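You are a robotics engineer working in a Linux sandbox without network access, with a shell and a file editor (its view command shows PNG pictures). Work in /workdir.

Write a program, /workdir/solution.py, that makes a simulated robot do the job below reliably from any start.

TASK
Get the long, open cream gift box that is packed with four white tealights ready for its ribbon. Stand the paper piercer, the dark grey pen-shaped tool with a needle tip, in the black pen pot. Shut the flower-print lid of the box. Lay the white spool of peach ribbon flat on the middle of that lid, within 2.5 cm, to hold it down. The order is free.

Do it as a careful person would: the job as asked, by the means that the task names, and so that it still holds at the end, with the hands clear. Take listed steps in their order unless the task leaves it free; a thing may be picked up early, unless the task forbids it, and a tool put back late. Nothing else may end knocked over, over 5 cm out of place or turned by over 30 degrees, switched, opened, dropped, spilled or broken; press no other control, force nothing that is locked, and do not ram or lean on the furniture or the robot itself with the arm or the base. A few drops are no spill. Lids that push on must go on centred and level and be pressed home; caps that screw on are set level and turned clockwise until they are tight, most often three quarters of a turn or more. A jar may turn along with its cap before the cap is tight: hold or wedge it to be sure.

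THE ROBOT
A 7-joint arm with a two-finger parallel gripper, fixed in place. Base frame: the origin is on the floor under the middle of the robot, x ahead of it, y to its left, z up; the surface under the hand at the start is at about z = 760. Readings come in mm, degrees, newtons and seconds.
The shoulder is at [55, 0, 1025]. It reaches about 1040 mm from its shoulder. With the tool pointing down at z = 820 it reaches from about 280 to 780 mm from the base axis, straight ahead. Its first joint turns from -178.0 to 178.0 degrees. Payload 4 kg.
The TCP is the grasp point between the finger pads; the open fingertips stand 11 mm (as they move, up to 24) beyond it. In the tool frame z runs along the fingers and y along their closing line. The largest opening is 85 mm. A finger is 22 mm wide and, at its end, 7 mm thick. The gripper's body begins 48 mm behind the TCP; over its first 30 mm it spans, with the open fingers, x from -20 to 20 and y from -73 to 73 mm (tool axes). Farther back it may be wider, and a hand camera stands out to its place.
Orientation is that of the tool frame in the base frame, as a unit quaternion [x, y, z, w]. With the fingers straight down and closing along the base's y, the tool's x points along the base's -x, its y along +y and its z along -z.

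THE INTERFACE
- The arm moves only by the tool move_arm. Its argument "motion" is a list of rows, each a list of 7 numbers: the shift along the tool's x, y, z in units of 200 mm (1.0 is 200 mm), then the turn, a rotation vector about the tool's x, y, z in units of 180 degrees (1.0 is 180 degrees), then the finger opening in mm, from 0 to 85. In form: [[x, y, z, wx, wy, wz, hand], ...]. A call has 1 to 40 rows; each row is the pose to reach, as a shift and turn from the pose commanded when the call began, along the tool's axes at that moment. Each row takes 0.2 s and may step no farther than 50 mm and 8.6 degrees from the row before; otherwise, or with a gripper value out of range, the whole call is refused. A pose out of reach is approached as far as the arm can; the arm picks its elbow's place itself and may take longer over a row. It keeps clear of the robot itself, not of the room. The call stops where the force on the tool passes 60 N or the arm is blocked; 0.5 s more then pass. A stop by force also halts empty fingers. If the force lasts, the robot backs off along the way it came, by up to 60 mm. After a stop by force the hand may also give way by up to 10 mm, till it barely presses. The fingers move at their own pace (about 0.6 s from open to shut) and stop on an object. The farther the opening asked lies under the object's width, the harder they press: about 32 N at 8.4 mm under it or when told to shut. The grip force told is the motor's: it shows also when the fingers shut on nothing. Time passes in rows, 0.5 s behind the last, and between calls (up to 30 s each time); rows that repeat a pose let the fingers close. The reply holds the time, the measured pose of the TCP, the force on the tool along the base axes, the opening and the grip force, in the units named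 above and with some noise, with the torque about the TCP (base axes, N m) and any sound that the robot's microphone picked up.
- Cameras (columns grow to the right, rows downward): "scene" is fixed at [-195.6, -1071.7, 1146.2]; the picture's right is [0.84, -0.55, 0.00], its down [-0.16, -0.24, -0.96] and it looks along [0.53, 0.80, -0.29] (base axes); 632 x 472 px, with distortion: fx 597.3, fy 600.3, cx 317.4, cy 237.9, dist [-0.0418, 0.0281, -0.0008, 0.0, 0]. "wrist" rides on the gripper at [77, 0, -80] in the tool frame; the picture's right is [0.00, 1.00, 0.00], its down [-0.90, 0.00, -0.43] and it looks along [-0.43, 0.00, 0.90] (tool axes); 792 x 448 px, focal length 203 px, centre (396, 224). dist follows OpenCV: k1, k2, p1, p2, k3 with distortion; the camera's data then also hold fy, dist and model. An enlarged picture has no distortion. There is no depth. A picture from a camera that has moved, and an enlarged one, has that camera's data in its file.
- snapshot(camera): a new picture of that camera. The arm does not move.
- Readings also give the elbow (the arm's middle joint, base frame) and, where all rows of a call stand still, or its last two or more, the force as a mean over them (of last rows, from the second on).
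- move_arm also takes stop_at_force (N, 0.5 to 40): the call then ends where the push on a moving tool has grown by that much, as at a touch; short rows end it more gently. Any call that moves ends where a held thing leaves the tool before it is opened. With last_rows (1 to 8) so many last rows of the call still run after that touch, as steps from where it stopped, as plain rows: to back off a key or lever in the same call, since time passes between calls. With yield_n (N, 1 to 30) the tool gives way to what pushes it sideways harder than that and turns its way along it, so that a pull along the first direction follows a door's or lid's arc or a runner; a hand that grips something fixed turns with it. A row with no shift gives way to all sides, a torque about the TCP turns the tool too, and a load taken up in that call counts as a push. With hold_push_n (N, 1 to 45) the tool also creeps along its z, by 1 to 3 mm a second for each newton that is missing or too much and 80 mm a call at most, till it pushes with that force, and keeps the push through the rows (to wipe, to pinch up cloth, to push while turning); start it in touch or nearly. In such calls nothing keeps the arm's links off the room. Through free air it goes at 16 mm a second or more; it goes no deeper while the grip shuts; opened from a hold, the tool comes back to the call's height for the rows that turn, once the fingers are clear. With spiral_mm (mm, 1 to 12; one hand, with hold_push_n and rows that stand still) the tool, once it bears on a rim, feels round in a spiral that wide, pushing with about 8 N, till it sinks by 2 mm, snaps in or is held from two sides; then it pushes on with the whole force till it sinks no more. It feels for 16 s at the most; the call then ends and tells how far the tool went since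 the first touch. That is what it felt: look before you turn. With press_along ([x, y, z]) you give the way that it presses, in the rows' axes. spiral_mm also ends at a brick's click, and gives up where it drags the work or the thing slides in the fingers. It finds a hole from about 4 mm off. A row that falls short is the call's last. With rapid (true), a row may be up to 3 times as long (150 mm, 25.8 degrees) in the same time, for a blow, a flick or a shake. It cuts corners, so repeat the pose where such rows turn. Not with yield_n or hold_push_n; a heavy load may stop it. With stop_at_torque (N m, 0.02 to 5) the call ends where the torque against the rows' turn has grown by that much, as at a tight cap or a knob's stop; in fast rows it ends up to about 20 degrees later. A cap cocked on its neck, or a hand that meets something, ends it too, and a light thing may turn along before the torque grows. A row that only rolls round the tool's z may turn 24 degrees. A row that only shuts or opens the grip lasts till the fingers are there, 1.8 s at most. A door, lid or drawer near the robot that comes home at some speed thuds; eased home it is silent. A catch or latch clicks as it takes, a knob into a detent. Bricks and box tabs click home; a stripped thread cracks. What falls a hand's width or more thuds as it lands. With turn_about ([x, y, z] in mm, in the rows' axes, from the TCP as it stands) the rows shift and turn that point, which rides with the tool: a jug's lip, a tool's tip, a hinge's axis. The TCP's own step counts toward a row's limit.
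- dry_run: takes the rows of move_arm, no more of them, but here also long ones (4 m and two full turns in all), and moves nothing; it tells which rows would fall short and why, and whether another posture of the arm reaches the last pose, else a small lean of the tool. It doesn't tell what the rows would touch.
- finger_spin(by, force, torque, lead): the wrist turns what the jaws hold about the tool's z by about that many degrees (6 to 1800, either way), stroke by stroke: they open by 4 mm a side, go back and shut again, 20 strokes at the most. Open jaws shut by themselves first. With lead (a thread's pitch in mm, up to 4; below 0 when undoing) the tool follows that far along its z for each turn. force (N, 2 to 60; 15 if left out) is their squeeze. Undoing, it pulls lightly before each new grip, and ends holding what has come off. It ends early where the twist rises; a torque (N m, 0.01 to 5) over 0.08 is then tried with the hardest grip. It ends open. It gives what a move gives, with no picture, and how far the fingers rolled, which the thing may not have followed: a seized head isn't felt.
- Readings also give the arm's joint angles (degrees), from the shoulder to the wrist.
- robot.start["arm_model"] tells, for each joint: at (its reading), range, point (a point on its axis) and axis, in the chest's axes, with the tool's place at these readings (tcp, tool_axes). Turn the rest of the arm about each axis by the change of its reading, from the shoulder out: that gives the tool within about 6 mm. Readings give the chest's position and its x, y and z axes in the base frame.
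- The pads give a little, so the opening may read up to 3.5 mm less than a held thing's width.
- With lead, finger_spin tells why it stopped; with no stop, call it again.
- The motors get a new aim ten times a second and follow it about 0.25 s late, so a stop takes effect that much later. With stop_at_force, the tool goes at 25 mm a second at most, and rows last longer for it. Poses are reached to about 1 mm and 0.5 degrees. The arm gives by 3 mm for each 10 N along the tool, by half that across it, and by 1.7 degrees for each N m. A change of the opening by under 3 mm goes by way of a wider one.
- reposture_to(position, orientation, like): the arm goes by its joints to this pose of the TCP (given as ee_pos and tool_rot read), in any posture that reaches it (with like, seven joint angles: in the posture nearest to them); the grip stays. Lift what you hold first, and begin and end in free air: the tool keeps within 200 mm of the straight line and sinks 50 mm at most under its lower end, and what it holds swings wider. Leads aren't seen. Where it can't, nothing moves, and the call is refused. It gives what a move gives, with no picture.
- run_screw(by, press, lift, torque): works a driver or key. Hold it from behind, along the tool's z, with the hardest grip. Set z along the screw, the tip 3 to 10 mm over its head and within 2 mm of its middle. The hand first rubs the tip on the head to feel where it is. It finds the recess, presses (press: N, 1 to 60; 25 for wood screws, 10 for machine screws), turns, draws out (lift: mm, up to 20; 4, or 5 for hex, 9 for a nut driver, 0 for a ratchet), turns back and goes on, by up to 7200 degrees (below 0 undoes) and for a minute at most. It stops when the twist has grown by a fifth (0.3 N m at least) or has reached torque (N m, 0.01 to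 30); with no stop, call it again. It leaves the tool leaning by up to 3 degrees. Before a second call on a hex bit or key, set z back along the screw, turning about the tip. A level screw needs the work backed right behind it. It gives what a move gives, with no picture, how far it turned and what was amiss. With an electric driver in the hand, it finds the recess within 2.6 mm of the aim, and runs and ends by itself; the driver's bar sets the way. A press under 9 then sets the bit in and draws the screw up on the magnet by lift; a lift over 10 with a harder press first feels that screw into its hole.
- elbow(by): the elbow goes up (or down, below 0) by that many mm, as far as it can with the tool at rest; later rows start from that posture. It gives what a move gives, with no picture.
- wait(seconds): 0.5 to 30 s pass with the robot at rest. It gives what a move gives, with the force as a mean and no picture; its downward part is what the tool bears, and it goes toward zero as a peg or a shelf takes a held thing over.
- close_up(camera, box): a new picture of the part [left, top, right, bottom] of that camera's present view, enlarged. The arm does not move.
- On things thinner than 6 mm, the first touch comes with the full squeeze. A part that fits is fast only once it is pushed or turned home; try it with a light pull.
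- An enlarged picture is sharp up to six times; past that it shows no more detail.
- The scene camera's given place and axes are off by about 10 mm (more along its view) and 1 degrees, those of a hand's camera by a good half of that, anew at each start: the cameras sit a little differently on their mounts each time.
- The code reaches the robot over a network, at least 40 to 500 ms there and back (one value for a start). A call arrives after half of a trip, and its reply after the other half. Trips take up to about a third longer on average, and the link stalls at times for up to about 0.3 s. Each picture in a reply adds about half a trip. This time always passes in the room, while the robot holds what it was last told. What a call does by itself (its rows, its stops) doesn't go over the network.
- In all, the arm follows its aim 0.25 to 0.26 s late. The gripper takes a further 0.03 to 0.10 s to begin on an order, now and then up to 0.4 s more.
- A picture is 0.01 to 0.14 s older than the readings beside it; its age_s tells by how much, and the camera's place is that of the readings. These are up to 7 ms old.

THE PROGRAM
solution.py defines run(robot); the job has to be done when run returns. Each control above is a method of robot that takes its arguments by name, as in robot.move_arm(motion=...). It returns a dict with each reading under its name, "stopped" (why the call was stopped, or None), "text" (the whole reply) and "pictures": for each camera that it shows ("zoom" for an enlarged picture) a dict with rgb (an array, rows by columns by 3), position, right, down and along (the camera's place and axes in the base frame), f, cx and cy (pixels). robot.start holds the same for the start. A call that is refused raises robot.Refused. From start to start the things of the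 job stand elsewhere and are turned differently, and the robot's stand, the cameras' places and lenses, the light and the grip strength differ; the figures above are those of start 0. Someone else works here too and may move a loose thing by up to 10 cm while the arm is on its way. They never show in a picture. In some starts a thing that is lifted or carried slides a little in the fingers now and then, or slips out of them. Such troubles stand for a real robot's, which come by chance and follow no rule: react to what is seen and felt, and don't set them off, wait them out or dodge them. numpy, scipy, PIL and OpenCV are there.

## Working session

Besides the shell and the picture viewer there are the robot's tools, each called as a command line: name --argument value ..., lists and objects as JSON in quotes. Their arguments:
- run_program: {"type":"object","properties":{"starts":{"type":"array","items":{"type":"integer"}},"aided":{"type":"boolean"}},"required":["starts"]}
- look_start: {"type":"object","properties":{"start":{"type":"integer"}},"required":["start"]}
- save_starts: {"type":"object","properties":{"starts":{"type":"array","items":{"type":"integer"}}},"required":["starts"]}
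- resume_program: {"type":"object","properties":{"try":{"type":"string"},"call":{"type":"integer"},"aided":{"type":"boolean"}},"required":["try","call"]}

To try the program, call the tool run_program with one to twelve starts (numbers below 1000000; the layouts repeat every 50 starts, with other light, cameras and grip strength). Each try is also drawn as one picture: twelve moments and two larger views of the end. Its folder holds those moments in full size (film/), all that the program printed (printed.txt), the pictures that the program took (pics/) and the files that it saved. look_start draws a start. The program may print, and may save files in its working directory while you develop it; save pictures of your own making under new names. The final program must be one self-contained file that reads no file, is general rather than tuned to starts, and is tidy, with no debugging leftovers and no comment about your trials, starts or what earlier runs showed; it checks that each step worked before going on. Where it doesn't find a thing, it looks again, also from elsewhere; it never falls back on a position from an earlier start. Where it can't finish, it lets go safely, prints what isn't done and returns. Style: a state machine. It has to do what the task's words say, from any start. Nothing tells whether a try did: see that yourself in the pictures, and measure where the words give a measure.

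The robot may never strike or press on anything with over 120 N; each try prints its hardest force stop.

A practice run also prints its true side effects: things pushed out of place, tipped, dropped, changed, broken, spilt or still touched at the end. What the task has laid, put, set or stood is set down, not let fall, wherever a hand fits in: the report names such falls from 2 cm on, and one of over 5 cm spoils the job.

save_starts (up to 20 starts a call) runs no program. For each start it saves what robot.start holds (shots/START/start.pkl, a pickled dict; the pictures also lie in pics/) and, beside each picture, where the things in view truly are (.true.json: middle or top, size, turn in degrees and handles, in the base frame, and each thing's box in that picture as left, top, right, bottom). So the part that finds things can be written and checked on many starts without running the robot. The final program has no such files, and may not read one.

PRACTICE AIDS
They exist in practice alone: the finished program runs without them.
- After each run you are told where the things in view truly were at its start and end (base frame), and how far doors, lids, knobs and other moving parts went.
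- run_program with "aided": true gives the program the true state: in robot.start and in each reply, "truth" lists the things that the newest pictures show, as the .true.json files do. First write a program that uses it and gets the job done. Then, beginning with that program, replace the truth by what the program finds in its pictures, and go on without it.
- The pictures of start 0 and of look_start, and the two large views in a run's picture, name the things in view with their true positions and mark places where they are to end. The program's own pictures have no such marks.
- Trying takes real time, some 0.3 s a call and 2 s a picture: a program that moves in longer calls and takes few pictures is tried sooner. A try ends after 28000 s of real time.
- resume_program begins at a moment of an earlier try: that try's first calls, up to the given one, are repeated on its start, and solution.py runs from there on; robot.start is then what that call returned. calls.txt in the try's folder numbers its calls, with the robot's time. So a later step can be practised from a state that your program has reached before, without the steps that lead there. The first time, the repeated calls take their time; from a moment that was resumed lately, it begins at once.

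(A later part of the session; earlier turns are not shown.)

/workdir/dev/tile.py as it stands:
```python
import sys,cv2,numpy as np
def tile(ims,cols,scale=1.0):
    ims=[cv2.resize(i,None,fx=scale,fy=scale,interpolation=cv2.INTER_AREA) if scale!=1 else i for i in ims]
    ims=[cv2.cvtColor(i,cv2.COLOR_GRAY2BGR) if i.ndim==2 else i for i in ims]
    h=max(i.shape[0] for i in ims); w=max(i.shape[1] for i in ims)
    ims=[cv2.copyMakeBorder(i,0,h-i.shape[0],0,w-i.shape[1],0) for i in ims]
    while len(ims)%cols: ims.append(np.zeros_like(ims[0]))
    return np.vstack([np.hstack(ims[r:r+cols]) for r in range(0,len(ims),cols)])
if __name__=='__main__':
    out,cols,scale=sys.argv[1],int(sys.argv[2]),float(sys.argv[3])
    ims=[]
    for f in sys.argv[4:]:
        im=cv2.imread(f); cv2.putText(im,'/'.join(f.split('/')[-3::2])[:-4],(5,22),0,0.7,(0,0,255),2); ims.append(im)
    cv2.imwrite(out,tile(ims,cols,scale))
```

```bash
cd /workdir; ls; ls src dev runs; cat src/1_core.py
```

```text
dev
pics
runs
shots
solution.py
src
start0
view
dev:
aided1.py
base.py
data.py
exp1.py
exp2.py
exp3.py
exp4.py
mont.py
spy.py
tile.py

runs:
002_start1
004_start3
005_start3
006_start3
007_start2
007_start27
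007_start4
007_start5
008_start3
008_start4
009_start0
009_start1
009_start10
009_start12
009_start16
009_start2
009_start20
009_start27
009_start29
009_start5
009_start6
009_start9
010_start0
010_start3
011_start0
011_start3
012_start0
012_start11
012_start13
012_start14
012_start15
012_start7
012_start8
012_start9
013_start13
013_start5
013_start7
013_start9
014_start13
014_start5
014_start7
014_start9
015_start13
015_start5
015_start7
015_start9

src:
1_core.py
2_arm.py
3_eye.py
"""Get the tealight gift box ready for its ribbon.

A state machine shuts the lid, stands the paper piercer in the pen pot and lays
the ribbon spool on the lid. Things are found with the hand camera, looked at
again right before they are touched, and every step is checked afterwards.
Lengths are in mm, angles in degrees, forces in N.
"""
from dataclasses import dataclass
from functools import lru_cache
from itertools import product

import cv2
import numpy as np
from scipy import ndimage, optimize
from scipy.spatial.transform import Rotation

UP = np.array([0.0, 0.0, 1.0])
TABLE = 760.0
TRAVEL_HEIGHT = 1000.0
OPEN = 85.0

BOX_LENGTH, BOX_WIDTH, BOX_HEIGHT = 162.0, 40.0, 20.0
TEALIGHT_RADIUS, TEALIGHT_PITCH, TEALIGHT_TOP = 18.0, 38.2, 16.0
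SPOOL_RADIUS, SPOOL_HOLE, SPOOL_HEIGHT = 41.5, 10.0, 13.0
PIERCER_LENGTH, PIERCER_RADIUS = 133.0, 5.0
POT_RADIUS, POT_HEIGHT, POT_FLOOR, PENS_HEIGHT = 40.0, 98.0, 4.0, 180.0


class Setback(Exception):
    """A step did not go as planned; the state machine looks again and retries."""


# --------------------------------------------------------------------------
# Geometry
# --------------------------------------------------------------------------

def norm(vector):
    return np.linalg.norm(vector, axis=-1)


def wrap(angle):
    return (angle + 180.0) % 360.0 - 180.0


def bearing(vector):
    return float(np.degrees(np.arctan2(vector[1], vector[0])))


def level(heading):
    """The horizontal unit vector of that heading."""
    return np.array([np.cos(np.radians(heading)), np.sin(np.radians(heading)), 0.0])


def at_height(point, z):
    return np.array([point[0], point[1], z], float)


def apart(a, b):
    """Horizontal distance."""
    return norm(np.asarray(a)[..., :2] - np.asarray(b)[..., :2])


def turn(axis, angle):
    return cv2.Rodrigues(np.asarray(axis, float) * np.radians(angle))[0]


def angle_between(a, b):
    return np.degrees(np.arccos(np.clip((np.trace(a.T @ b) - 1) / 2, -1, 1)))


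def attitude(heading, tilt=0.0):
    """Tool axes with the camera on the side of `heading` and the fingers leaning that way."""
    return turn(UP, heading) @ turn([0, 1, 0], -tilt) @ np.diag([1.0, -1.0, -1.0])


def grid(centre, half, cell):
    """Points of a level square grid, indexed [row along y, column along x]."""
    steps = np.arange(-half, half + cell / 2, cell)
    x, y = np.meshgrid(steps, steps)
    return np.dstack([x, y, np.zeros_like(x)]) + centre


# --------------------------------------------------------------------------
# The hand's shape, in tool axes
# --------------------------------------------------------------------------

def finger_reach(opening):
    """How far the fingertips stand beyond the TCP; their links swing as they close."""
    return np.sqrt(57.2 ** 2 - (opening / 2 - 5.1) ** 2) - 32.7


def fingertip_pose(point, axes, opening, edge=0.0):
    """The TCP's place that brings the fingertips, `edge` along their width, to that point."""
    return point - axes @ [edge, 0.0, finger_reach(opening)]


def bar(start, end, half_thickness, half_width, spacing):
    """Points on the faces of a bar that runs between two (y, z) places."""
    start, end = np.array([0, *start], float), np.array([0, *end], float)
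    along = end - start
    across = np.cross([1.0, 0, 0], along) / norm(along)
    sizes = (norm(along), 2 * half_thickness, 2 * half_width)
    a, b, c = np.meshgrid(*(np.linspace(-1, 1, int(size / spacing) + 2) for size in sizes))
    on_face = np.max(np.abs([a, b, c]), axis=0) == 1
    return (start + np.outer((a[on_face] + 1) / 2, along)
            + np.outer(b[on_face] * half_thickness, across)
            + np.outer(c[on_face] * half_width, [1, 0, 0]))


@lru_cache(maxsize=None)
def hand_parts(opening):
    """Surface points of the pads, finger links and palm, one array for each convex part."""
    gap, tip = opening / 2, finger_reach(opening)
    crank = np.array([57.0, -64.0]) + np.array([4.0, -22.0]) * opening / OPEN
    finger = [bar((gap + 3.5, tip), (gap + 3.5, tip - 38), 3.5, 11, 5),
              bar((gap + 10.5, tip - 6), (gap + 10.5, tip - 38), 3.5, 11, 5),
              bar((gap + 2, tip - 44), (gap + 32, tip - 46), 7, 13, 6),
              bar((gap + 25, tip - 47), crank, 7, 13, 7),
              bar((gap + 7, tip - 45), (13, -77), 7, 19, 8)]
    return finger + [part * [1, -1, 1] for part in finger] + [bar((0, -48), (0, -95), 40, 20, 9)]


def hand_points(opening):
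    return np.vstack(hand_parts(round(opening)))


# Spheres (x, y, z, radius) round the hand, its camera and the wrist.
HAND_SPHERES = np.array([(0, 45, -50, 32), (0, -45, -50, 32), (0, 0, -70, 40), (77, 0, -95, 28),
                         (0, 0, -125, 58), (45, 0, -150, 48), (0, 0, -200, 50), (0, 0, -255, 52),
                         (0, 0, -310, 58)], float)
```

```bash
cd /workdir; cat src/2_arm.py src/3_eye.py dev/spy.py
```

```text
# --------------------------------------------------------------------------
# The arm
# --------------------------------------------------------------------------

class Arm:
    """Moves the tool by absolute poses, in easy postures and clear of the pen pot."""

    def __init__(self, robot):
        self.robot = robot
        self.reading = robot.start
        model = robot.start["arm_model"]
        points = np.array(model["point"])
        self.shoulder = at_height(points[0], points[1][2]) + robot.start["chest position"]
        self.upper_arm = norm(points[3] - points[1])
        self.forearm = norm(points[5] - points[3])
        self.hand_length = norm(model["tcp"] - points[5])
        self.opening = OPEN
        self.load = np.zeros((0, 4))
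        self.pot = None
        self.position, self.axes = self.measured
        self.arrivals = 0

    @property
    def measured(self):
        return (np.array(self.reading["ee_pos"], float),
                Rotation.from_quat(self.reading["tool_rot"]).as_matrix())

    @property
    def width(self):
        return self.reading["width"]

    def outward(self, point):
        return bearing(point - self.shoulder)

    def posture(self, position, axes):
        """Joint angles, elbow and wrist with the elbow on top; None out of reach."""
        wrist = position - self.hand_length * axes[:, 2]
        span = wrist - self.shoulder
        cosine = ((span @ span - self.upper_arm ** 2 - self.forearm ** 2)
                  / (2 * self.upper_arm * self.forearm))
        if abs(cosine) > 1:
            return None
        bend = np.arccos(cosine)
        lean = np.arccos(span[2] / norm(span)) - np.arctan2(
            self.forearm * np.sin(bend), self.upper_arm + self.forearm * cosine)
        swing = np.arctan2(span[1], span[0])
        out = np.array([np.cos(swing), np.sin(swing), 0.0])
        side = np.array([-out[1], out[0], 0.0])
        ahead = out * np.sin(lean + bend) + UP * np.cos(lean + bend)
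        under = out * np.cos(lean + bend) - UP * np.sin(lean + bend)
        x, y, z = axes.T
        twist = np.arctan2(-z @ side, z @ under)
        hinge = side * np.cos(twist) + under * np.sin(twist)
        joints = [swing, lean, 0.0, bend, twist, np.arccos(np.clip(z @ ahead, -1, 1)),
                  np.arctan2(x @ hinge, -y @ hinge)]
        return np.degrees(joints), wrist - self.forearm * ahead, wrist

    def strain(self, position, axes):
        """How awkward a pose is for the joints; infinite near a limit or a singularity."""
        posture = self.posture(position, axes)
        if posture is None:
            return np.inf
        bend, twist, flex, roll = posture[0][3:]
        if not (16 <= bend <= 132 and 18 <= flex <= 112 and abs(twist) <= 115 and abs(roll) <= 172):
            return np.inf
        return ((twist / 90) ** 2 + (roll / 120) ** 2 + ((flex - 65) / 70) ** 2
                + ((bend - 75) / 80) ** 2)

    def pot_gap(self, position, axes, opening=None):
        """The room between the arm, with what it holds, and the pot with its pens."""
        if self.pot is None:
            return np.inf
        side = (self.opening if opening is None else opening) / 2 + 6
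        spheres = np.vstack([HAND_SPHERES, self.load, (0, side, 5, 22), (0, -side, 5, 22)])
        centres, radii = spheres[:, :3] @ axes.T + position, spheres[:, 3]
        posture = self.posture(position, axes)
        if posture is not None:
            centres = np.vstack([centres, np.linspace(posture[2], posture[1], 5)])
            radii = np.append(radii, np.linspace(60, 110, 5))
        beside = np.maximum(apart(centres, self.pot) - POT_RADIUS - 8, 0)
        above = np.maximum(centres[:, 2] - TABLE - PENS_HEIGHT, 0)
        return np.min(np.hypot(beside, above) - radii)

    def within_reach(self, position, axes):
        """That place, drawn toward the shoulder as far as the outstretched arm needs."""
        span = position - self.hand_length * axes[:, 2] - self.shoulder
        longest = 0.985 * (self.upper_arm + self.forearm)
        excess = norm(span[:2]) - np.sqrt(max(longest ** 2 - span[2] ** 2, 0))
        return position - level(bearing(span)) * max(excess, 0)

    def leg(self, start, end, step, swing=7.0, curved=False):
        """Poses from start to end. The hand turns the way round that spares its last joint."""
        (p0, a0), (p1, a1) = start, end
        out0, out1 = self.outward(p0), self.outward(p1)
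        spin = (wrap(bearing(a1[:, 1]) + 90 - out1) - wrap(bearing(a0[:, 1]) + 90 - out0)
                + wrap(out1 - out0))
        if angle_between(a0, a1) < 20:
            spin = wrap(spin)
        rest = Rotation.from_matrix(a0.T @ turn(UP, -spin) @ a1).as_rotvec(degrees=True)
        length = norm(p1 - p0) * (1.3 if curved else 1.0)
        count = int(np.ceil(max(length / step, (abs(spin) + norm(rest)) / swing, 1e-3)))
        poses = []
        for share in np.arange(1, count + 1) / count:
            position = p0 + (p1 - p0) * share
            axes = turn(UP, spin * share) @ a0 @ turn(rest, share)
            if curved and share < 1:
                radius = np.interp(share, [0, 1], [apart(p0, self.shoulder), apart(p1, self.shoulder)])
                round_base = self.shoulder + level(out0 + wrap(out1 - out0) * share) * radius
                position = self.within_reach(at_height(round_base, position[2]), axes)
            poses.append((position, axes))
        return poses

    def note(self, reading, aim):
        """Take in a reply, keep track of the commanded pose, and tell whether the aim was reached."""
        self.reading = reading
        position, axes = self.measured
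        arrived = (not reading["stopped"] and norm(position - aim[0]) < 6
                   and angle_between(axes, aim[1]) < 2)
        self.arrivals = self.arrivals + 1 if arrived else 0
        trust = max(1 / (self.arrivals + 1), 0.25)
        error = Rotation.from_matrix(aim[1].T @ axes).as_rotvec(degrees=True)
        self.position = aim[0] + (position - aim[0]) * trust
        self.axes = aim[1] @ turn(error, trust)
        return arrived

    def follow(self, poses, **guards):
        """Run through the poses; tell whether the last one was reached."""
        for first in range(0, len(poses), 40):
            part = poses[first:first + 40]
            rows = [[*(self.axes.T @ (position - self.position) / 200),
                     *(Rotation.from_matrix(self.axes.T @ axes).as_rotvec() / np.pi), self.opening]
                    for position, axes in part]
            if not self.note(self.robot.move_arm(motion=np.array(rows).tolist(), **guards), part[-1]):
                return False
        return True

    def move(self, position, axes=None, step=20.0, **guards):
        """Go in a straight line; tell whether the tool got there."""
        end = (position, self.axes if axes is None else axes)
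        return self.follow(self.leg((self.position, self.axes), end, step), **guards)

    def touch(self, position, axes=None, force=3.0, step=2.5):
        """Go slowly toward that place; tell whether something stopped the tool on the way."""
        return not self.move(position, axes, step, stop_at_force=force)

    def fingers(self, opening):
        self.opening = opening
        self.follow([(self.position, self.axes)] * 3)
        return self.width

    def route(self, position, axes, height, step):
        """Up, across and down: the lowest way from that height on that clears the pot."""
        start, end = (self.position, self.axes), (position, axes)
        wanted = min(60.0, self.pot_gap(*start) - 3, self.pot_gap(*end) - 3)
        for z in np.arange(height, max(height, TRAVEL_HEIGHT + 140) + 1, 35):
            over_start, over_end = ((self.within_reach(at_height(p, max(p[2], z)), a), a)
                                    for p, a in (start, end))
            poses = self.leg(over_start, over_end, step, curved=True)
            if over_start[0][2] > start[0][2]:
                poses = self.leg(start, over_start, step) + poses
            if over_end[0][2] > end[0][2]:
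                poses += self.leg(over_end, end, step)
            if min(self.pot_gap(*pose) for pose in poses) >= wanted:
                break
        return poses

    def travel(self, position, axes, height=0.0, step=35.0):
        """Go through free air to that pose, at `height` or above."""
        if not self.follow(self.route(position, axes, height, step)):
            raise Setback("the arm did not get to its aim")

    def unwind(self):
        """Rise, and take the plain posture with the camera facing away from the base."""
        high = TRAVEL_HEIGHT + 70
        if self.position[2] < high - 60:
            self.move(self.within_reach(at_height(self.position, high), self.axes), step=35)
        out = self.outward(self.position)
        aim = (at_height(self.shoulder + level(out) * 450, high), attitude(out, 10))
        try:
            self.note(self.robot.reposture_to(
                position=aim[0].tolist(), orientation=Rotation.from_matrix(aim[1]).as_quat().tolist(),
                like=self.posture(*aim)[0].tolist()), aim)
        except self.robot.Refused:
            self.follow(self.route(*aim, high, 35))


# --------------------------------------------------------------------------
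# The hand camera
# --------------------------------------------------------------------------

def camera_axes(picture):
    axes = np.column_stack([picture["right"], picture["down"], picture["along"]])
    return Rotation.from_matrix(axes).as_matrix()


class View:
    """A picture in which the table is white, with its camera's place and the hand masked out."""

    def __init__(self, eye, picture, opening, held=()):
        self.eye = eye
        self.given_place, self.given_axes = np.array(picture["position"], float), camera_axes(picture)
        self.focal, self.centre = picture["f"], np.array([picture["cx"], picture["cy"]]) - 0.5
        rgb = picture["rgb"].astype(np.float32)
        self.clear = np.ones(rgb.shape[:2], np.uint8)
        place, axes = eye.mount
        for part in [*hand_parts(round(opening)), *held]:
            seen = (part - place) @ axes
            seen = seen[seen[:, 2] > 12]
            if len(seen) > 2:
                outline = cv2.convexHull((seen[:, :2] / seen[:, 2:] * self.focal + self.centre).astype(np.int32))
                cv2.fillConvexPoly(self.clear, outline, 0)
                cv2.polylines(self.clear, [outline], True, 0, int(self.focal * eye.doubt) + 1)
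        pixels = rgb[self.clear > 0] if self.clear.any() else rgb.reshape(-1, 3)
        light = pixels.mean(axis=1)
        low, high = np.percentile(light, [60, 92])
        self.colour = rgb / np.maximum(np.median(pixels[(light >= low) & (light <= high)], axis=0), 1)
        self.grey = self.colour.mean(axis=2)

    @property
    def place(self):
        return self.given_place + self.given_axes @ self.eye.shift + self.eye.bias

    @property
    def axes(self):
        return self.given_axes @ self.eye.twist

    def project(self, points):
        seen = (points - self.place) @ self.axes
        return seen[..., :2] / np.maximum(seen[..., 2:], 1e-3) * self.focal + self.centre

    def sample(self, image, points):
        """That image's values at the points, and which of the points are in sight."""
        pixels = np.clip(self.project(points), -9, 9999).astype(np.float32)
        shape = pixels.shape[:-1]
        pixels = pixels.reshape(-1, shape[-1], 2)
        values = cv2.remap(image, pixels, None, cv2.INTER_LINEAR, borderMode=cv2.BORDER_REPLICATE)
        seen = cv2.remap(self.clear, pixels, None, cv2.INTER_NEAREST)
        return values.reshape(shape + image.shape[2:]), seen.reshape(shape) > 0

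    def blurred(self, image, point, size):
        """That image without details finer than `size` at the distance of the point."""
        depth = max((point - self.place) @ self.axes[:, 2], 50)
        return cv2.GaussianBlur(image, (0, 0), max(0.4 * size * self.focal / depth, 0.3))


class Eye:
    """Aims the hand camera, takes enlarged pictures and learns how the camera sits on its mount."""

    def __init__(self, robot, arm):
        self.robot, self.arm = robot, arm
        picture = robot.start["pictures"]["wrist"]
        self.focal = picture["f"]
        self.centre = np.array([picture["cx"], picture["cy"]])
        self.size = np.array(picture["rgb"].shape[1::-1])
        position, axes = arm.measured
        self.given_mount = (axes.T @ (picture["position"] - position), axes.T @ camera_axes(picture))
        self.shift, self.twist, self.bias = np.zeros(3), np.eye(3), np.zeros(3)
        self.doubt = 0.12
        self.held = []

    @property
    def mount(self):
        """The camera's place and axes in the tool's axes."""
        place, axes = self.given_mount
        return place + axes @ self.shift, axes @ self.twist

    def picture(self, points):
        """An enlarged picture, from where the hand is, of the part that holds those points."""
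        place, axes = self.mount
        seen = ((points - self.arm.position) @ self.arm.axes - place) @ axes
        pixels = seen[:, :2] / np.maximum(seen[:, 2:], 1.0) * self.focal + self.centre
        low, high = np.clip(pixels.min(axis=0), 0, self.size), np.clip(pixels.max(axis=0), 0, self.size)
        size = self.size * max(np.max((high - low) / self.size), 1 / 6)
        corner = np.clip((low + high - size) / 2, 0, self.size - size)
        box = [int(round(edge)) for edge in (*corner, *(corner + size))]
        picture = self.robot.close_up(camera="wrist", box=box)["pictures"]["zoom"]
        return View(self, picture, min(self.arm.width, OPEN), self.held)

    def aim(self, target, place, turned=None):
        """The easiest (cost, position, axes) that has the camera at `place`, the target in plain sight."""
        mount_place, mount_axes = self.mount
        out, best = self.arm.outward(place), (np.inf, None, None)
        for offset, tilt in product(range(-120, 121, 20) if turned is None else [turned], range(-10, 51, 6)):
            axes = attitude(out + offset, tilt)
            position = place - axes @ mount_place
            across, down, ahead = (target - place) @ axes @ mount_axes
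            if ahead <= 0 or abs(across) > 0.9 * ahead or not -0.55 * ahead < down < 0.0:
                continue
            cost = self.arm.strain(position, axes) + (6 * (down / ahead + 0.28)) ** 2 + (across / ahead) ** 2
            if cost < best[0] and self.arm.pot_gap(position, axes) > 25:
                best = (cost, position, axes)
        return best

    def look(self, target, offset, half, turned=None):
        """A picture of `half` round the target from that offset, or from nearby where the arm needs it."""
        inward = -level(self.arm.outward(target))
        for rise, retreat in sorted(product((0, 40, 80, 120), (0, 30, 60, 100, 150, 200, -40, -80)),
                                    key=lambda change: change[0] + abs(change[1])):
            _, position, axes = self.aim(target, target + offset + UP * rise + inward * retreat, turned)
            if position is not None:
                self.arm.travel(position, axes)
                return self.picture(target + half * np.array([level(a) for a in range(0, 360, 30)]))
        raise Setback("no place from which to look")

    def look_around(self, target, half, height=210.0):
        """Three pictures from above, far enough apart to tell heights."""
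        out = self.arm.outward(target)
        too_far = max(apart(target, self.arm.shoulder) - 720, 0)
        middle = UP * height - level(out) * (15 + too_far)
        return [self.look(target, middle + level(out + side) * 45, half) for side in (180, 60, -60)]

    def overview(self, heading, radius=470.0):
        """A picture from high up of the whole depth of the table in that direction."""
        axes = attitude(heading, 22)
        place = at_height(self.arm.shoulder + level(heading) * radius, TABLE + 500)
        self.arm.travel(place - axes @ self.mount[0], axes, TRAVEL_HEIGHT)
        box = [int(edge) for edge in self.size[[0, 1, 0, 1]] * [0.18, 0.0, 0.82, 0.64]]
        picture = self.robot.close_up(camera="wrist", box=box)["pictures"]["zoom"]
        return View(self, picture, min(self.arm.width, OPEN), self.held)


# ---- development only: logging of calls and truth ----
import pickle, time
class Spy:
    def __init__(s,robot):
        s._r=robot; s.start=robot.start; s.Refused=robot.Refused; s.log=[]; s.out=open('trace.txt','w'); s.truth={}; s.last=robot.start; s.tag=''; s.n=0
        s.absorb(robot.start)
    def absorb(s,r):
        ts=r.get('truth') or []
        pens=[t for t in ts if t['name'] in('pen','pencil','marker pen')]
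        if len(pens)==6: s.truth['pens']=pens
        for t in ts:
            if 'centre' in t or t['name'] not in s.truth: s.truth[t['name']]=t
    def say(s,*a): print(*a,file=s.out,flush=True)
    def __getattr__(s,name):
        def call(**kw):
            s.n+=1
            try: r=getattr(s._r,name)(**kw)
            except s._r.Refused as e: s.say(s.n,name,'REFUSED',e); raise
            if r.get('pictures'):
                s.absorb(r)
                for c,p in r['pictures'].items():
                    p=dict(p); p['rgb']=cv2.imencode('.png',p['rgb'])[1]
                    s.log.append(dict(n=s.n,tag=s.tag,camera=kw.get('camera'),pic=p,truth=r.get('truth'),known=dict(s.truth),**{k:s.last[k] for k in('ee_pos','tool_rot','width','t')}))
                s.say(s.n,'pic',s.tag,*[f"{t['name']} {t['centre']} {t.get('yaw',t.get('now'))} {t.get('tilt','')}" for t in r.get('truth') or [] if 'centre' in t and t['name'] in('paper piercer','peach ribbon spool')])
            elif 'ee_pos' in r:
                s.last=r
                ex={k:v for k,v in r.items() if k not in('stopped','text','t','ee_pos','tool_rot','force','ft_torque','width','finger_force','joint angles','elbow','chest position','chest axes','truth','pictures','mean force',"joints allow a turn about the tool's z of")}
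                s.say(s.n,name[:4],len(kw.get('motion',[])),'t',r['t'],r['ee_pos'],'F',r['force'],'w',r['width'],r['finger_force'],np.round(r['joint angles']).astype(int).tolist(),*[f'{k}: {str(v)[:70]}' for k,v in ex.items()])
            return r
        return call
    def save(s):
        st=dict(s.start); pickle.dump(dict(start=st,log=s.log),open('log.pkl','wb')); s.out.close()

def run(robot):
    robot=Spy(robot)
    try: job(robot)
    except Setback as e: print('SETBACK',e); robot.say('SETBACK',e)
    finally: robot.save()
```

```bash
cd /workdir; cat dev/aided1.py
```

```text
def pens_field(pens,pot):
    return np.stack([pens_slice(pens,pot,z) for z in range(260)],-1)
def pens_slice(pens,pot,z):
    g=grid(at_height(pot,TABLE+z),90,1).transpose(1,0,2)
    d=np.full(g.shape[:2],60.,np.float32)
    for t in pens:
        c=np.array(t['centre']); a=level(t['yaw'])*np.cos(np.radians(t['tilt']))+UP*np.sin(np.radians(t['tilt']))
        if (at_height(c-pot,0)@a)<0: a=a*[-1,-1,1]
        r=min(t['size'][1:])/2+.3; q=g-c; s=np.clip(q@a,-t['size'][0]/2,t['size'][0]/2-r*.6); d=np.minimum(d,norm(q-s[...,None]*a)-r)
    return np.minimum(d,np.hypot(apart(g,pot)-38.5,np.maximum(g[...,2]-TABLE-96,0))-2).astype(np.float32)

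def job(robot):
    arm=Arm(robot); eye=Eye(robot,arm); T=robot.truth
    def tag(t): robot.tag=t; robot.say('--',t)
    C=lambda n: np.array(T[n]['centre'])
    def peek(P,half=70): return eye.picture(P+half*np.array([level(a) for a in range(0,360,30)]))
    arm.unwind(); tag('survey')
    lid=T['flowered gift box lid']; h0=arm.outward(np.array(lid['pivot']))
    for d in (25,-10,-45): eye.overview(h0+d)
    arm.pot=at_height(T['pen pot'].get('centre',T['pen pot'].get('top')),TABLE)
    lid=T['flowered gift box lid']; back=np.cross(lid['axis'],UP); back/=norm(back); mid=np.array(lid['pivot'])-back*20
    tag('calib')
    out=arm.outward(mid)
    for turned,side in((70,-100),(-70,100)): eye.look(mid+back*40,UP*250+level(out+side)*70-level(out)*40,150,turned)
    tag('box'); eye.look_around(mid,115)
    lid=T['flowered gift box lid']; back=np.cross(lid['axis'],UP); back/=norm(back); piv=np.array(lid['pivot']); mid=piv-back*20
    R=attitude(bearing(back),0)
    def at(ang,off):
        a=np.radians(ang); return fingertip_pose(piv+(-back*np.cos(a)+UP*np.sin(a))*30+(back*np.sin(a)+UP*np.cos(a))*off,R,0,-11)
    arm.opening=0; arm.travel(at(110,14)+UP*40,R); tag('boxhover'); peek(mid,100); arm.touch(at(110,14),step=5)
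    arm.follow([(at(a,1),R) for a in np.arange(110,4,-5)],stop_at_force=5); arm.touch(arm.position-UP*8,step=1.5); arm.move(arm.position+UP*50)
    arm.opening=OPEN; tag('shut'); eye.look_around(mid,115)
    # pot
    tag('pot'); pot=arm.pot; out=arm.outward(pot)
    eye.look(pot+UP*115,UP*230-level(out)*20,75)
    for side in (110,145,180,215,250):
        eye.look(pot+UP*115,UP*200+level(out+side)*150,90)
    pot=arm.pot=at_height(C('pen pot'),TABLE); D=pens_field(T['pens'],pot)
    best=None; H=hand_points(15); H=H[H[:,2]>-85]
    for tilt in (60,50):
        d=np.array([np.cos(np.radians(tilt)),0,np.sin(np.radians(tilt))]); up=np.array([d[2],0,-d[0]]); hold=16
        G=np.array([-11,0,finger_reach(10)])+up*4.5; N=G+d*(133-hold); s=np.arange(0,133,4.); body=N-np.outer(s,d); rad=np.r_[np.zeros(len(H)),np.interp(s,[0,20,21,45],[.5,.5,3,5])]
        pts=np.vstack([H,body])-N
        spots=np.array([(x,y,4+z) for x in range(-12,13,2) for y in range(-12,13,2) for z in (0,5,10) if x*x+y*y<=144])
        for hd,lean in product(range(0,360,10),(-5,0,5,10,15)):
            R=attitude(hd,tilt-90+lean); p=pot+[0,0,9]-R@N
            st=max(arm.strain(p,R),arm.strain(p+UP*150,R))
            if not np.isfinite(st): continue
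            o=np.round(pts@R.T).astype(int); ok=(abs(o[:,:2])<=77).all(1)&(o[:,2]<245)
            idx=(o[ok]@[181*260,260,1])[None]+((spots+[90,90,0])@[181*260,260,1])[:,None]
            cl=(D.ravel()[idx]-rad[ok]).min(1); sc=np.minimum(cl,5)-0.15*(spots[:,2]-4)-0.3*st; k=sc.argmax()
            if best is None or sc[k]>best[0]: best=(sc[k],cl[k],tilt,hd,lean,spots[k],R,N,st)
    print('plan',round(float(best[1]),1),best[2:5],best[5]); robot.say('plan',best[:6],best[8]); _,_,tilt,hd,lean,spot,RI,N,_=best
    # piercer
    for attempt in range(10):
        tag('piercer'); eye.look_around(C('paper piercer'),95,190) if attempt<2 else eye.look(C('paper piercer'),UP*200,95)
        c=C('paper piercer'); n=level(T['paper piercer']['yaw']+180)
        R=attitude(bearing(n),tilt); g=c-n*(66.5-16); p=fingertip_pose(g-UP*5,R,24,-11)
        if attempt and np.isfinite(arm.strain(p,R)) and arm.pot_gap(p,R)>20:
            arm.opening=24; arm.travel(p+UP*40,R,TRAVEL_HEIGHT-60); tag('hover2'); peek(c,80); arm.move(p+UP*8,R); arm.touch(p-UP*5,R); w=arm.fingers(0); tag('held0'); peek(c,70)
            arm.load=np.array([(*N,8),(*(N/2),10)])
            pI=pot+spot-RI@N; hov=pI+UP*(185-spot[2])
            hov2=arm.within_reach(hov,RI); robot.say('hover pulled',hov2-hov)
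            p0=arm.position; poses=[(p0+UP*10,R),(p0+UP*20,R)]
            for a in np.arange(6,91,6):
                Q=attitude(bearing(n),tilt-a); poses.append((p0+UP*(20+(R@N-Q@N)[2]),Q))
            robot.say('low turn strain',max(arm.strain(*q) for q in poses),min(arm.pot_gap(*q) for q in poses))
            ok=arm.follow(poses); tag('held1'); eye.picture(arm.position+np.array([N,N*0,N+[0,60,0],N-[0,60,0]])@arm.axes.T)
            ok=ok and arm.width>7 and arm.follow(arm.route(hov2,RI,0,25))
            tag('held2'); eye.picture(arm.position+np.array([N,N*0,N+[0,60,0],N-[0,60,0]])@arm.axes.T); robot.say('expected',np.round(arm.measured[0]+arm.measured[1]@(N-66.5*np.array([np.cos(np.radians(tilt)),0,np.sin(np.radians(tilt))])),1))
            if not ok or arm.width<7: print('lost in carry',arm.width,arm.position.round()); arm.opening=OPEN; arm.load=np.zeros((0,4)); arm.unwind(); eye.overview(arm.outward(pot)); continue
            tag('potcheck'); peek(pot+UP*80,70)
            if apart(C('pen pot'),pot)>3: print('POT MOVED')
            arm.move(pI+UP*125,RI,10); arm.move(pI+UP*45,RI,6,stop_at_force=3); tag('half'); peek(pot+UP*90,60)
            t=arm.touch(pI,RI,2); tag('in'); peek(pot+UP*90,60); print('touched',t,'needle height',(arm.measured[0]+arm.measured[1]@N)[2]-764)
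            arm.fingers(15); arm.move(arm.position+UP*90,step=8); arm.load=np.zeros((0,4)); arm.opening=OPEN
            tag('stood'); eye.look(pot+UP*115,UP*200-level(arm.outward(pot))*40,75); print('piercer',T['paper piercer']['centre'],T['paper piercer']['tilt'],'pens moved',)
            break
        g=c-n*8
        opts=[(arm.strain(fingertip_pose(g-UP*5,attitude(bearing(n*s),t),24),attitude(bearing(n*s),t))+(t/25)**2,s,t) for s in(1,-1) for t in range(-30,31,5)]
        _,s,t=min(opts); R=attitude(bearing(n*s),t); e=-np.clip(t,-9,9); p=fingertip_pose(g-UP*5,R,24,e)
        arm.opening=24; arm.travel(p+UP*50,R); tag('hover1'); peek(c,80); arm.move(p+UP*10,R); arm.touch(p-UP*5,R); arm.fingers(0); rel=arm.position-g
        # staging
        cand=[]
        for x,y,hd2 in product(range(-200,700,30),range(-800,300,30),range(0,360,15)):
            S=np.array([x,y,765.]); q=(S-mid)@turn(UP,bearing(back)-11)
            if not(-200<q[0]<-150 and abs(q[1])<300) or apart(S,pot)<170: continue
            R2=attitude(hd2,tilt); p2=fingertip_pose(S-level(hd2)*42-UP*5,R2,24,-11); R1=turn(UP,hd2-bearing(n))@R
            if ((S-level(hd2)*170-mid)@turn(UP,bearing(back)-11))[0]>-80: continue
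            c_=arm.strain(p2,R2)+arm.strain(S+UP*25,R1)+apart(S,g)/300+apart(S,pot)/400
            if np.isfinite(c_) and min(arm.pot_gap(p2,R2),arm.pot_gap(S+UP*25,R1))>50: cand.append((c_,x,y,hd2))
        c_,x,y,hd2=min(cand); S=np.array([x,y,765.]); W=turn(UP,hd2-bearing(n)); robot.say('stage',c_,x,y,hd2)
        arm.move(arm.position+UP*40); tag('carry1'); peek(g+UP*40)
        if arm.width>7 and arm.follow(arm.route(S+W@rel+UP*45,W@R,0,25)):
            peek(S+UP*45)
            if arm.width>7: arm.move(S+W@rel+UP*8); arm.touch(S+W@rel-UP*5)
            else: print('slipped in shift (late)')
        else: print('slipped in shift',arm.width)
        arm.fingers(24); arm.move(arm.position+UP*60); arm.opening=OPEN; peek(arm.position-UP*100,200)
    # spool
    for attempt in range(3):
        c=C('peach ribbon spool'); arm.travel(at_height(arm.shoulder+level(arm.outward(c))*550,1000),attitude(arm.outward(c),15)); peek(c,200)
        tag('spool'); eye.look_around(C('peach ribbon spool')+UP*6,105)
        c=C('peach ribbon spool'); foot=at_height(c,T['peach ribbon spool']['foot_top_z'][0]+2)
        obst=[(C('bead pot'),32)] if 'bead pot' in T else []
        obst+=[(mid+np.cross(back,UP)*k,24) for k in range(-60,61,20)]
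        opts=[]
        for hd,t in product(range(0,360,10),range(0,41,5)):
            R=attitude(hd,t); p=fingertip_pose(foot,R,85,-min(t*.5,7))+UP*np.sin(np.radians(t))*(11-min(t*.5,7)); f=level(hd); sd=np.cross(UP,f)
            gap=min(apart(foot+f*a+sd*b,o)-r for a in(-40,-15,10) for b in(-50,50) for o,r in obst)
            opts.append((arm.strain(p,R)+arm.strain(p+UP*40,R)+(t/25)**2+max(15-gap,0),hd,t,p))
        _,hd,t,p=min(opts,key=lambda o:o[0]); R=attitude(hd,t); f=level(hd); robot.say('spool grip',hd,t)
        arm.travel(p-f*32-R[:,2]*50,R); tag('spoolhover'); peek(c); arm.move(p-f*32-R[:,2]*18,R)
        if arm.touch(p-f*32,R): print('spool descent touched',arm.position[2]-p[2]); arm.move(arm.position+UP*1.5); p=at_height(p,arm.position[2])
        arm.move(p,R,4,stop_at_force=6); w=arm.fingers(72); arm.move(arm.position+(level(bearing(c-mid-back*100))*14 if c[2]<768 else 0)+UP*.5,step=4); arm.move(arm.position+UP*45); tag('spoolheld'); peek(c+UP*45); print('spool width',w,arm.width)
        if arm.width>76:
            goal=at_height(p+mid-c,p[2]+785-foot[2]+2)
            ok=arm.follow(arm.route(goal+UP*22,R,0,25)); tag('spoolover'); peek(mid,110)
            if ok and arm.width>76:
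                print('touch',arm.touch(goal-UP*8,R),arm.position[2]-goal[2]); arm.fingers(OPEN); arm.move(arm.position-f*25+UP*25,step=4); arm.move(arm.position+UP*60)
                tag('laid'); eye.look_around(mid+UP*13,115); print('spool off',np.round(C('peach ribbon spool')-mid,1),T['peach ribbon spool']['tilt']); break
        print('spool lost',arm.width); arm.fingers(OPEN); arm.move(arm.position+UP*60); peek(arm.position-UP*100,200)
```

```bash
cd /workdir; cat dev/exp4.py; cat dev/data.py; cat /tmp/lay.py; ls runs/015_start5 runs/015_start5/film; ls shots | head -60
```

```text
def job(robot):
    arm=Arm(robot); eye=Eye(robot,arm); T=robot.truth
    def tag(t): robot.tag=t; robot.say('--',t)
    C=lambda n: np.array(T[n]['centre'])
    def peek(P,half=70): return eye.picture(P+half*np.array([level(a) for a in range(0,360,30)]))
    arm.unwind(); tag('survey')
    lid=T['flowered gift box lid']; h0=arm.outward(np.array(lid['pivot']))
    for d in (-30,0): eye.overview(h0+d)
    arm.pot=pot=at_height(T['pen pot'].get('centre',T['pen pot'].get('top')),TABLE)
    lid=T['flowered gift box lid']; back=np.cross(lid['axis'],UP); back/=norm(back); piv=np.array(lid['pivot']); mid=piv-back*20
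    R=attitude(bearing(back),0)
    def at(ang,off):
        a=np.radians(ang); return fingertip_pose(piv+(-back*np.cos(a)+UP*np.sin(a))*30+(back*np.sin(a)+UP*np.cos(a))*off,R,0,-11)
    arm.opening=0; arm.travel(at(110,14)+UP*40,R); arm.touch(at(110,14),step=5)
    arm.follow([(at(a,1),R) for a in np.arange(110,4,-5)],stop_at_force=5); arm.touch(arm.position-UP*8,step=1.5); arm.move(arm.position+UP*50)
    arm.opening=OPEN; tag('spool'); eye.look_around(C('peach ribbon spool')+UP*6,125)
    c=C('peach ribbon spool'); pc0=C('paper piercer'); W=turn(UP,bearing(back)-11); q=(c-pc0)@W-[-12,-32,0]
    out=level(bearing(back)-11+(0 if abs(q[0])-139>abs(q[1])-216 else 90))
    def force(label):
        r=robot.wait(seconds=1.5); arm.reading=r; print(label,r['force'],r['width'],end=' | ')
    foot=at_height(c,762); opts=[]
    for d,t in product((-30,-20,-10,0,10,20,30,150,160,170,180,190,200,210),range(0,41,5)):
        hd=bearing(out)+d; R=attitude(hd,t); p=fingertip_pose(foot,R,85,-min(t*.5,7))+UP*np.sin(np.radians(t))*(11-min(t*.5,7)); f=level(hd); sd=np.cross(UP,f)
        gap=min(apart(foot+f*a+sd*b,C('bead pot'))-36 for a in(-40,-15,10) for b in(-50,50))
        opts.append((arm.strain(p,R)+arm.strain(p+UP*40,R)+(t/25)**2+max(15-gap,0),d,t,p))
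    _,d,t,p=min(opts,key=lambda o:o[0]); hd=bearing(out)+d; R=attitude(hd,t); f=level(hd); print('grip',d,t,end=' ')
    arm.travel(p-f*26-R[:,2]*50,R); tag('spoolhover'); peek(c); arm.move(p-f*26-R[:,2]*18,R)
    if arm.touch(p-f*26,R): print('descent touched',round(arm.position[2]-p[2],1),end=' '); arm.move(arm.position+UP*1.5)
    arm.move(at_height(p,arm.position[2]),R,4,stop_at_force=6); force('open')
    arm.fingers(72); p0=arm.position; R=arm.axes; rim=at_height(c-out*41.5,760); ax=np.cross(out,UP); poses=[]
    for a in (3,6,9,12,15,18): poses.append((rim+turn(ax,a)@(p0-rim)+out*a/6,turn(ax,a)@R))
    print('strain',round(arm.strain(*poses[-1]),1),end=' ')
    arm.follow(poses); force('tipped'); tag('tipped'); peek(c,120); print(T['peach ribbon spool']['tilt'],end=' ')
    arm.move(arm.position+out*18,step=4); force('drawn'); tag('drawn'); peek(c,120)
    arm.move(at_height(arm.position,p0[2]+28),R,step=4); force('lifted'); tag('lifted'); peek(c,120); print(T['peach ribbon spool']['tilt']); peek(mid+back*50,200); print('piercer moved',C('paper piercer')-pc0)
    if arm.reading['force'][2]<-1.8: return
    arm.move(arm.position+UP*20)
    goal=at_height(p+mid-c,p[2]+785-foot[2]+2)
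    ok=arm.follow(arm.route(goal+UP*25,R,0,25)); tag('spoolover'); peek(mid,110)
    print('touch',arm.touch(goal-UP*8,R),round(arm.position[2]-goal[2],1),end=' '); arm.fingers(OPEN); arm.move(arm.position-f*25+UP*25,step=4); arm.move(arm.position+UP*60)
    tag('laid'); eye.look_around(mid+UP*13,115); print('spool off',np.round(C('peach ribbon spool')-mid,1),T['peach ribbon spool']['tilt'])
import pickle,sys,cv2,numpy as np
sys.path.insert(0,'/workdir/dev')
from tile import tile
def load(run):
    d=pickle.load(open(f'/workdir/runs/{run}/log.pkl','rb'))
    for e in d['log']:
        e['pic']['rgb']=cv2.imdecode(e['pic']['rgb'],1)
    return d
def show(name,ims,cols,scale=1.0):
    ims=[np.clip(i*200,0,255).astype(np.uint8) if i.dtype!=np.uint8 else i for i in ims]
    ims=[i[...,::-1].copy() if i.ndim==3 else i for i in ims]
    cv2.imwrite(f'/workdir/view/{name}.png',tile(ims,cols,scale))
if __name__=='__main__':
    d=load(sys.argv[1]); tags=sys.argv[4:]
    ims=[]
    for e in d['log']:
        if not tags or e['tag'] in tags or str(e['n']) in tags:
            im=e['pic']['rgb'].copy(); cv2.putText(im,f"{e['n']} {e['tag']}",(5,25),0,0.9,(255,0,0),2); ims.append(im)
    show('a',ims,int(sys.argv[2]),float(sys.argv[3]))
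import json,glob,numpy as np
for s in range(30):
    T={}
    for f in glob.glob(f'shots/{s}/**/*.true.json',recursive=True):
        d=json.load(open(f)); d=d if isinstance(d,list) else d.get('things',d)
        for t in d:
            if 'centre' in t or t['name'] not in T: T[t['name']]=t
    lid=T['flowered gift box lid']; sp=np.array(T['peach ribbon spool']['centre']); pc=np.array(T['paper piercer']['centre']); yaw=T['paper piercer']['yaw']
    base=0 if yaw>-85 else -45; a=np.radians(base); R=np.array([[np.cos(a),-np.sin(a)],[np.sin(a),np.cos(a)]])
    pad=pc[:2]+R@[-12,-32]; q=(sp[:2]-pad)@R; e=np.abs(q)-[139.5,216.5]; d=np.linalg.norm(np.maximum(e,0))+min(e.max(),0)
    bead=pad+R@[93,255]
    print(s,base,'spool',sp,'rel',q.round(),'outside by',round(d-41.5,1) if d>0 else f'on pad {d:.0f}','r',round(np.hypot(sp[0]-55,sp[1])),'bead gap',round(np.linalg.norm(bead-sp[:2])-71.5),'tilt',T['peach ribbon spool'].get('tilt'),'piercer z',pc[2])
runs/015_start5:
calls.txt
film
film.png
log.pkl
pics
printed.txt
solution.py
trace.txt

runs/015_start5/film:
00_0s.png
01_7s.png
02_19s.png
03_25s.png
04_31s.png
05_36s.png
06_47s.png
07_53s.png
08_60s.png
09_67s.png
10_82s.png
11_85s.png
0
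1
10
11
12
13
14
15
16
17
18
19
2
20
21
22
23
24
25
26
27
28
29
3
4
5
6
7
8
9
```

View /workdir/start0/pics/000_scene.png

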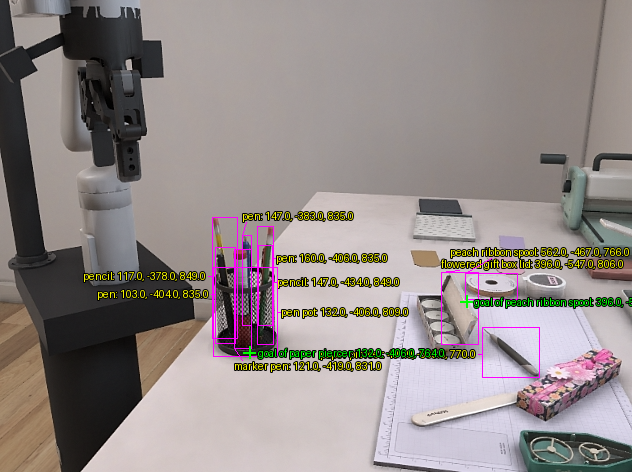

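```bash
cd /workdir; python /tmp/lay.py; python dev/data.py 015_start5 3 0.7 spool spoolhover tipped drawn lifted; cat runs/015_start5/printed.txt | head -20
```

```text
0 -45 spool [ 562. -467.  766.] rel [  7. 265.] outside by 6.6 r 689 bead gap 15 tilt 0 piercer z 770.0
1 -45 spool [ 496. -478.  766.] rel [-31. 260.] outside by 2.4 r 650 bead gap 53 tilt 0 piercer z 770.0
2 0 spool [ 884. -129.  771.] rel [114. 169.] outside by on pad -26 r 839 bead gap 17 tilt 0 piercer z 770.0
3 0 spool [770. -60. 771.] rel [ 50. 138.] outside by on pad -78 r 718 bead gap 53 tilt 0 piercer z 770.0
4 -45 spool [ 467. -551.  771.] rel [ 49. 139.] outside by on pad -78 r 688 bead gap 53 tilt 0 piercer z 770.0
5 -45 spool [ 551. -630.  766.] rel [171. 140.] outside by -9.9 r 802 bead gap 67 tilt 0 piercer z 772.0
6 -45 spool [ 453. -579.  771.] rel [ 59. 159.] outside by on pad -58 r 703 bead gap 31 tilt 0 piercer z 770.0
7 -45 spool [ 450. -441.  767.] rel [-90. 254.] outside by -4.0 r 592 bead gap 111 tilt 0 piercer z 771.0
8 0 spool [780. -46. 771.] rel [110. 152.] outside by on pad -30 r 726 bead gap 33 tilt 0 piercer z 770.0
9 0 spool [ 892. -187.  766.] rel [174. 110.] outside by -7.0 r 858 bead gap 95 tilt 0 piercer z 771.0
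10 -45 spool [ 477. -697.  771.] rel [110.  93.] outside by on pad -30 r 815 bead gap 92 tilt 0 piercer z 770.0
11 -45 spool [ 495. -673.  771.] rel [105. 123.] outside by on pad -34 r 804 bead gap 62 tilt 0 piercer z 770.0
12 -45 spool [ 467. -622.  771.] rel [ 49. 139.] outside by on pad -78 r 746 bead gap 53 tilt 0 piercer z 770.0
13 -45 spool [ 515. -438.  767.] rel [  4. 253.] outside by -5.4 r 635 bead gap 18 tilt 0 piercer z 772.0
14 -45 spool [ 502. -658.  771.] rel [ 49. 137.] outside by on pad -79 r 795 bead gap 54 tilt 0 piercer z 770.0
15 -45 spool [ 502. -587.  771.] rel [ 49. 137.] outside by on pad -79 r 738 bead gap 54 tilt 0 piercer z 770.0
16 -45 spool [ 557. -612.  771.] rel [106. 159.] outside by on pad -33 r 792 bead gap 26 tilt 0 piercer z 770.0
17 -45 spool [ 431. -658.  771.] rel [ 49. 137.] outside by on pad -79 r 758 bead gap 54 tilt 0 piercer z 770.0
18 0 spool [720. -60. 771.] rel [ 50. 138.] outside by on pad -78 r 668 bead gap 53 tilt 0 piercer z 770.0
19 0 spool [720. -60. 771.] rel [ 50. 138.] outside by on pad -78 r 668 bead gap 53 tilt 0 piercer z 770.0
20 -45 spool [ 487. -551.  771.] rel [ 13. 152.] outside by on pad -64 r 700 bead gap 59 tilt 0 piercer z 770.0
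21 0 spool [ 824. -114.  771.] rel [104. 134.] outside by on pad -36 r 777 bead gap 50 tilt 0 piercer z 770.0
22 0 spool [ 828. -175.  771.] rel [108. 123.] outside by on pad -32 r 793 bead gap 61 tilt 0 piercer z 770.0
23 0 spool [554.  61. 766.] rel [-116.  259.] outside by 1.0 r 503 bead gap 138 tilt 0 piercer z 770.0
24 0 spool [ 720. -160.  771.] rel [ 50. 138.] outside by on pad -78 r 684 bead gap 53 tilt 0 piercer z 770.0
25 -45 spool [ 502. -658.  771.] rel [ 49. 137.] outside by on pad -79 r 795 bead gap 54 tilt 0 piercer z 770.0
26 -45 spool [ 502. -587.  771.] rel [ 49. 137.] outside by on pad -79 r 738 bead gap 54 tilt 0 piercer z 770.0
27 0 spool [ 832. -124.  771.] rel [112. 174.] outside by on pad -28 r 787 bead gap 12 tilt 0 piercer z 770.0
28 0 spool [ 781. -196.  771.] rel [111. 102.] outside by on pad -28 r 752 bead gap 83 tilt 0 piercer z 770.0
29 -45 spool [ 530. -569.  771.] rel [107. 171.] outside by on pad -33 r 741 bead gap 14 tilt 0 piercer z 770.0
grip -10 20 descent touched 4.5 open [0.1, -0.2, -0.5] 85.1 | strain inf tipped [-0.3, -0.4, -1.2] 82.9 | 16 drawn [-2.1, 0.3, -0.9] 82.9 | lifted [0.9, 0.4, -1.2] 82.9 | 36
piercer moved [ 12. -10.  -2.]
touch True 7.6 spool off [  4.7 -12.   -9. ] 8
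```

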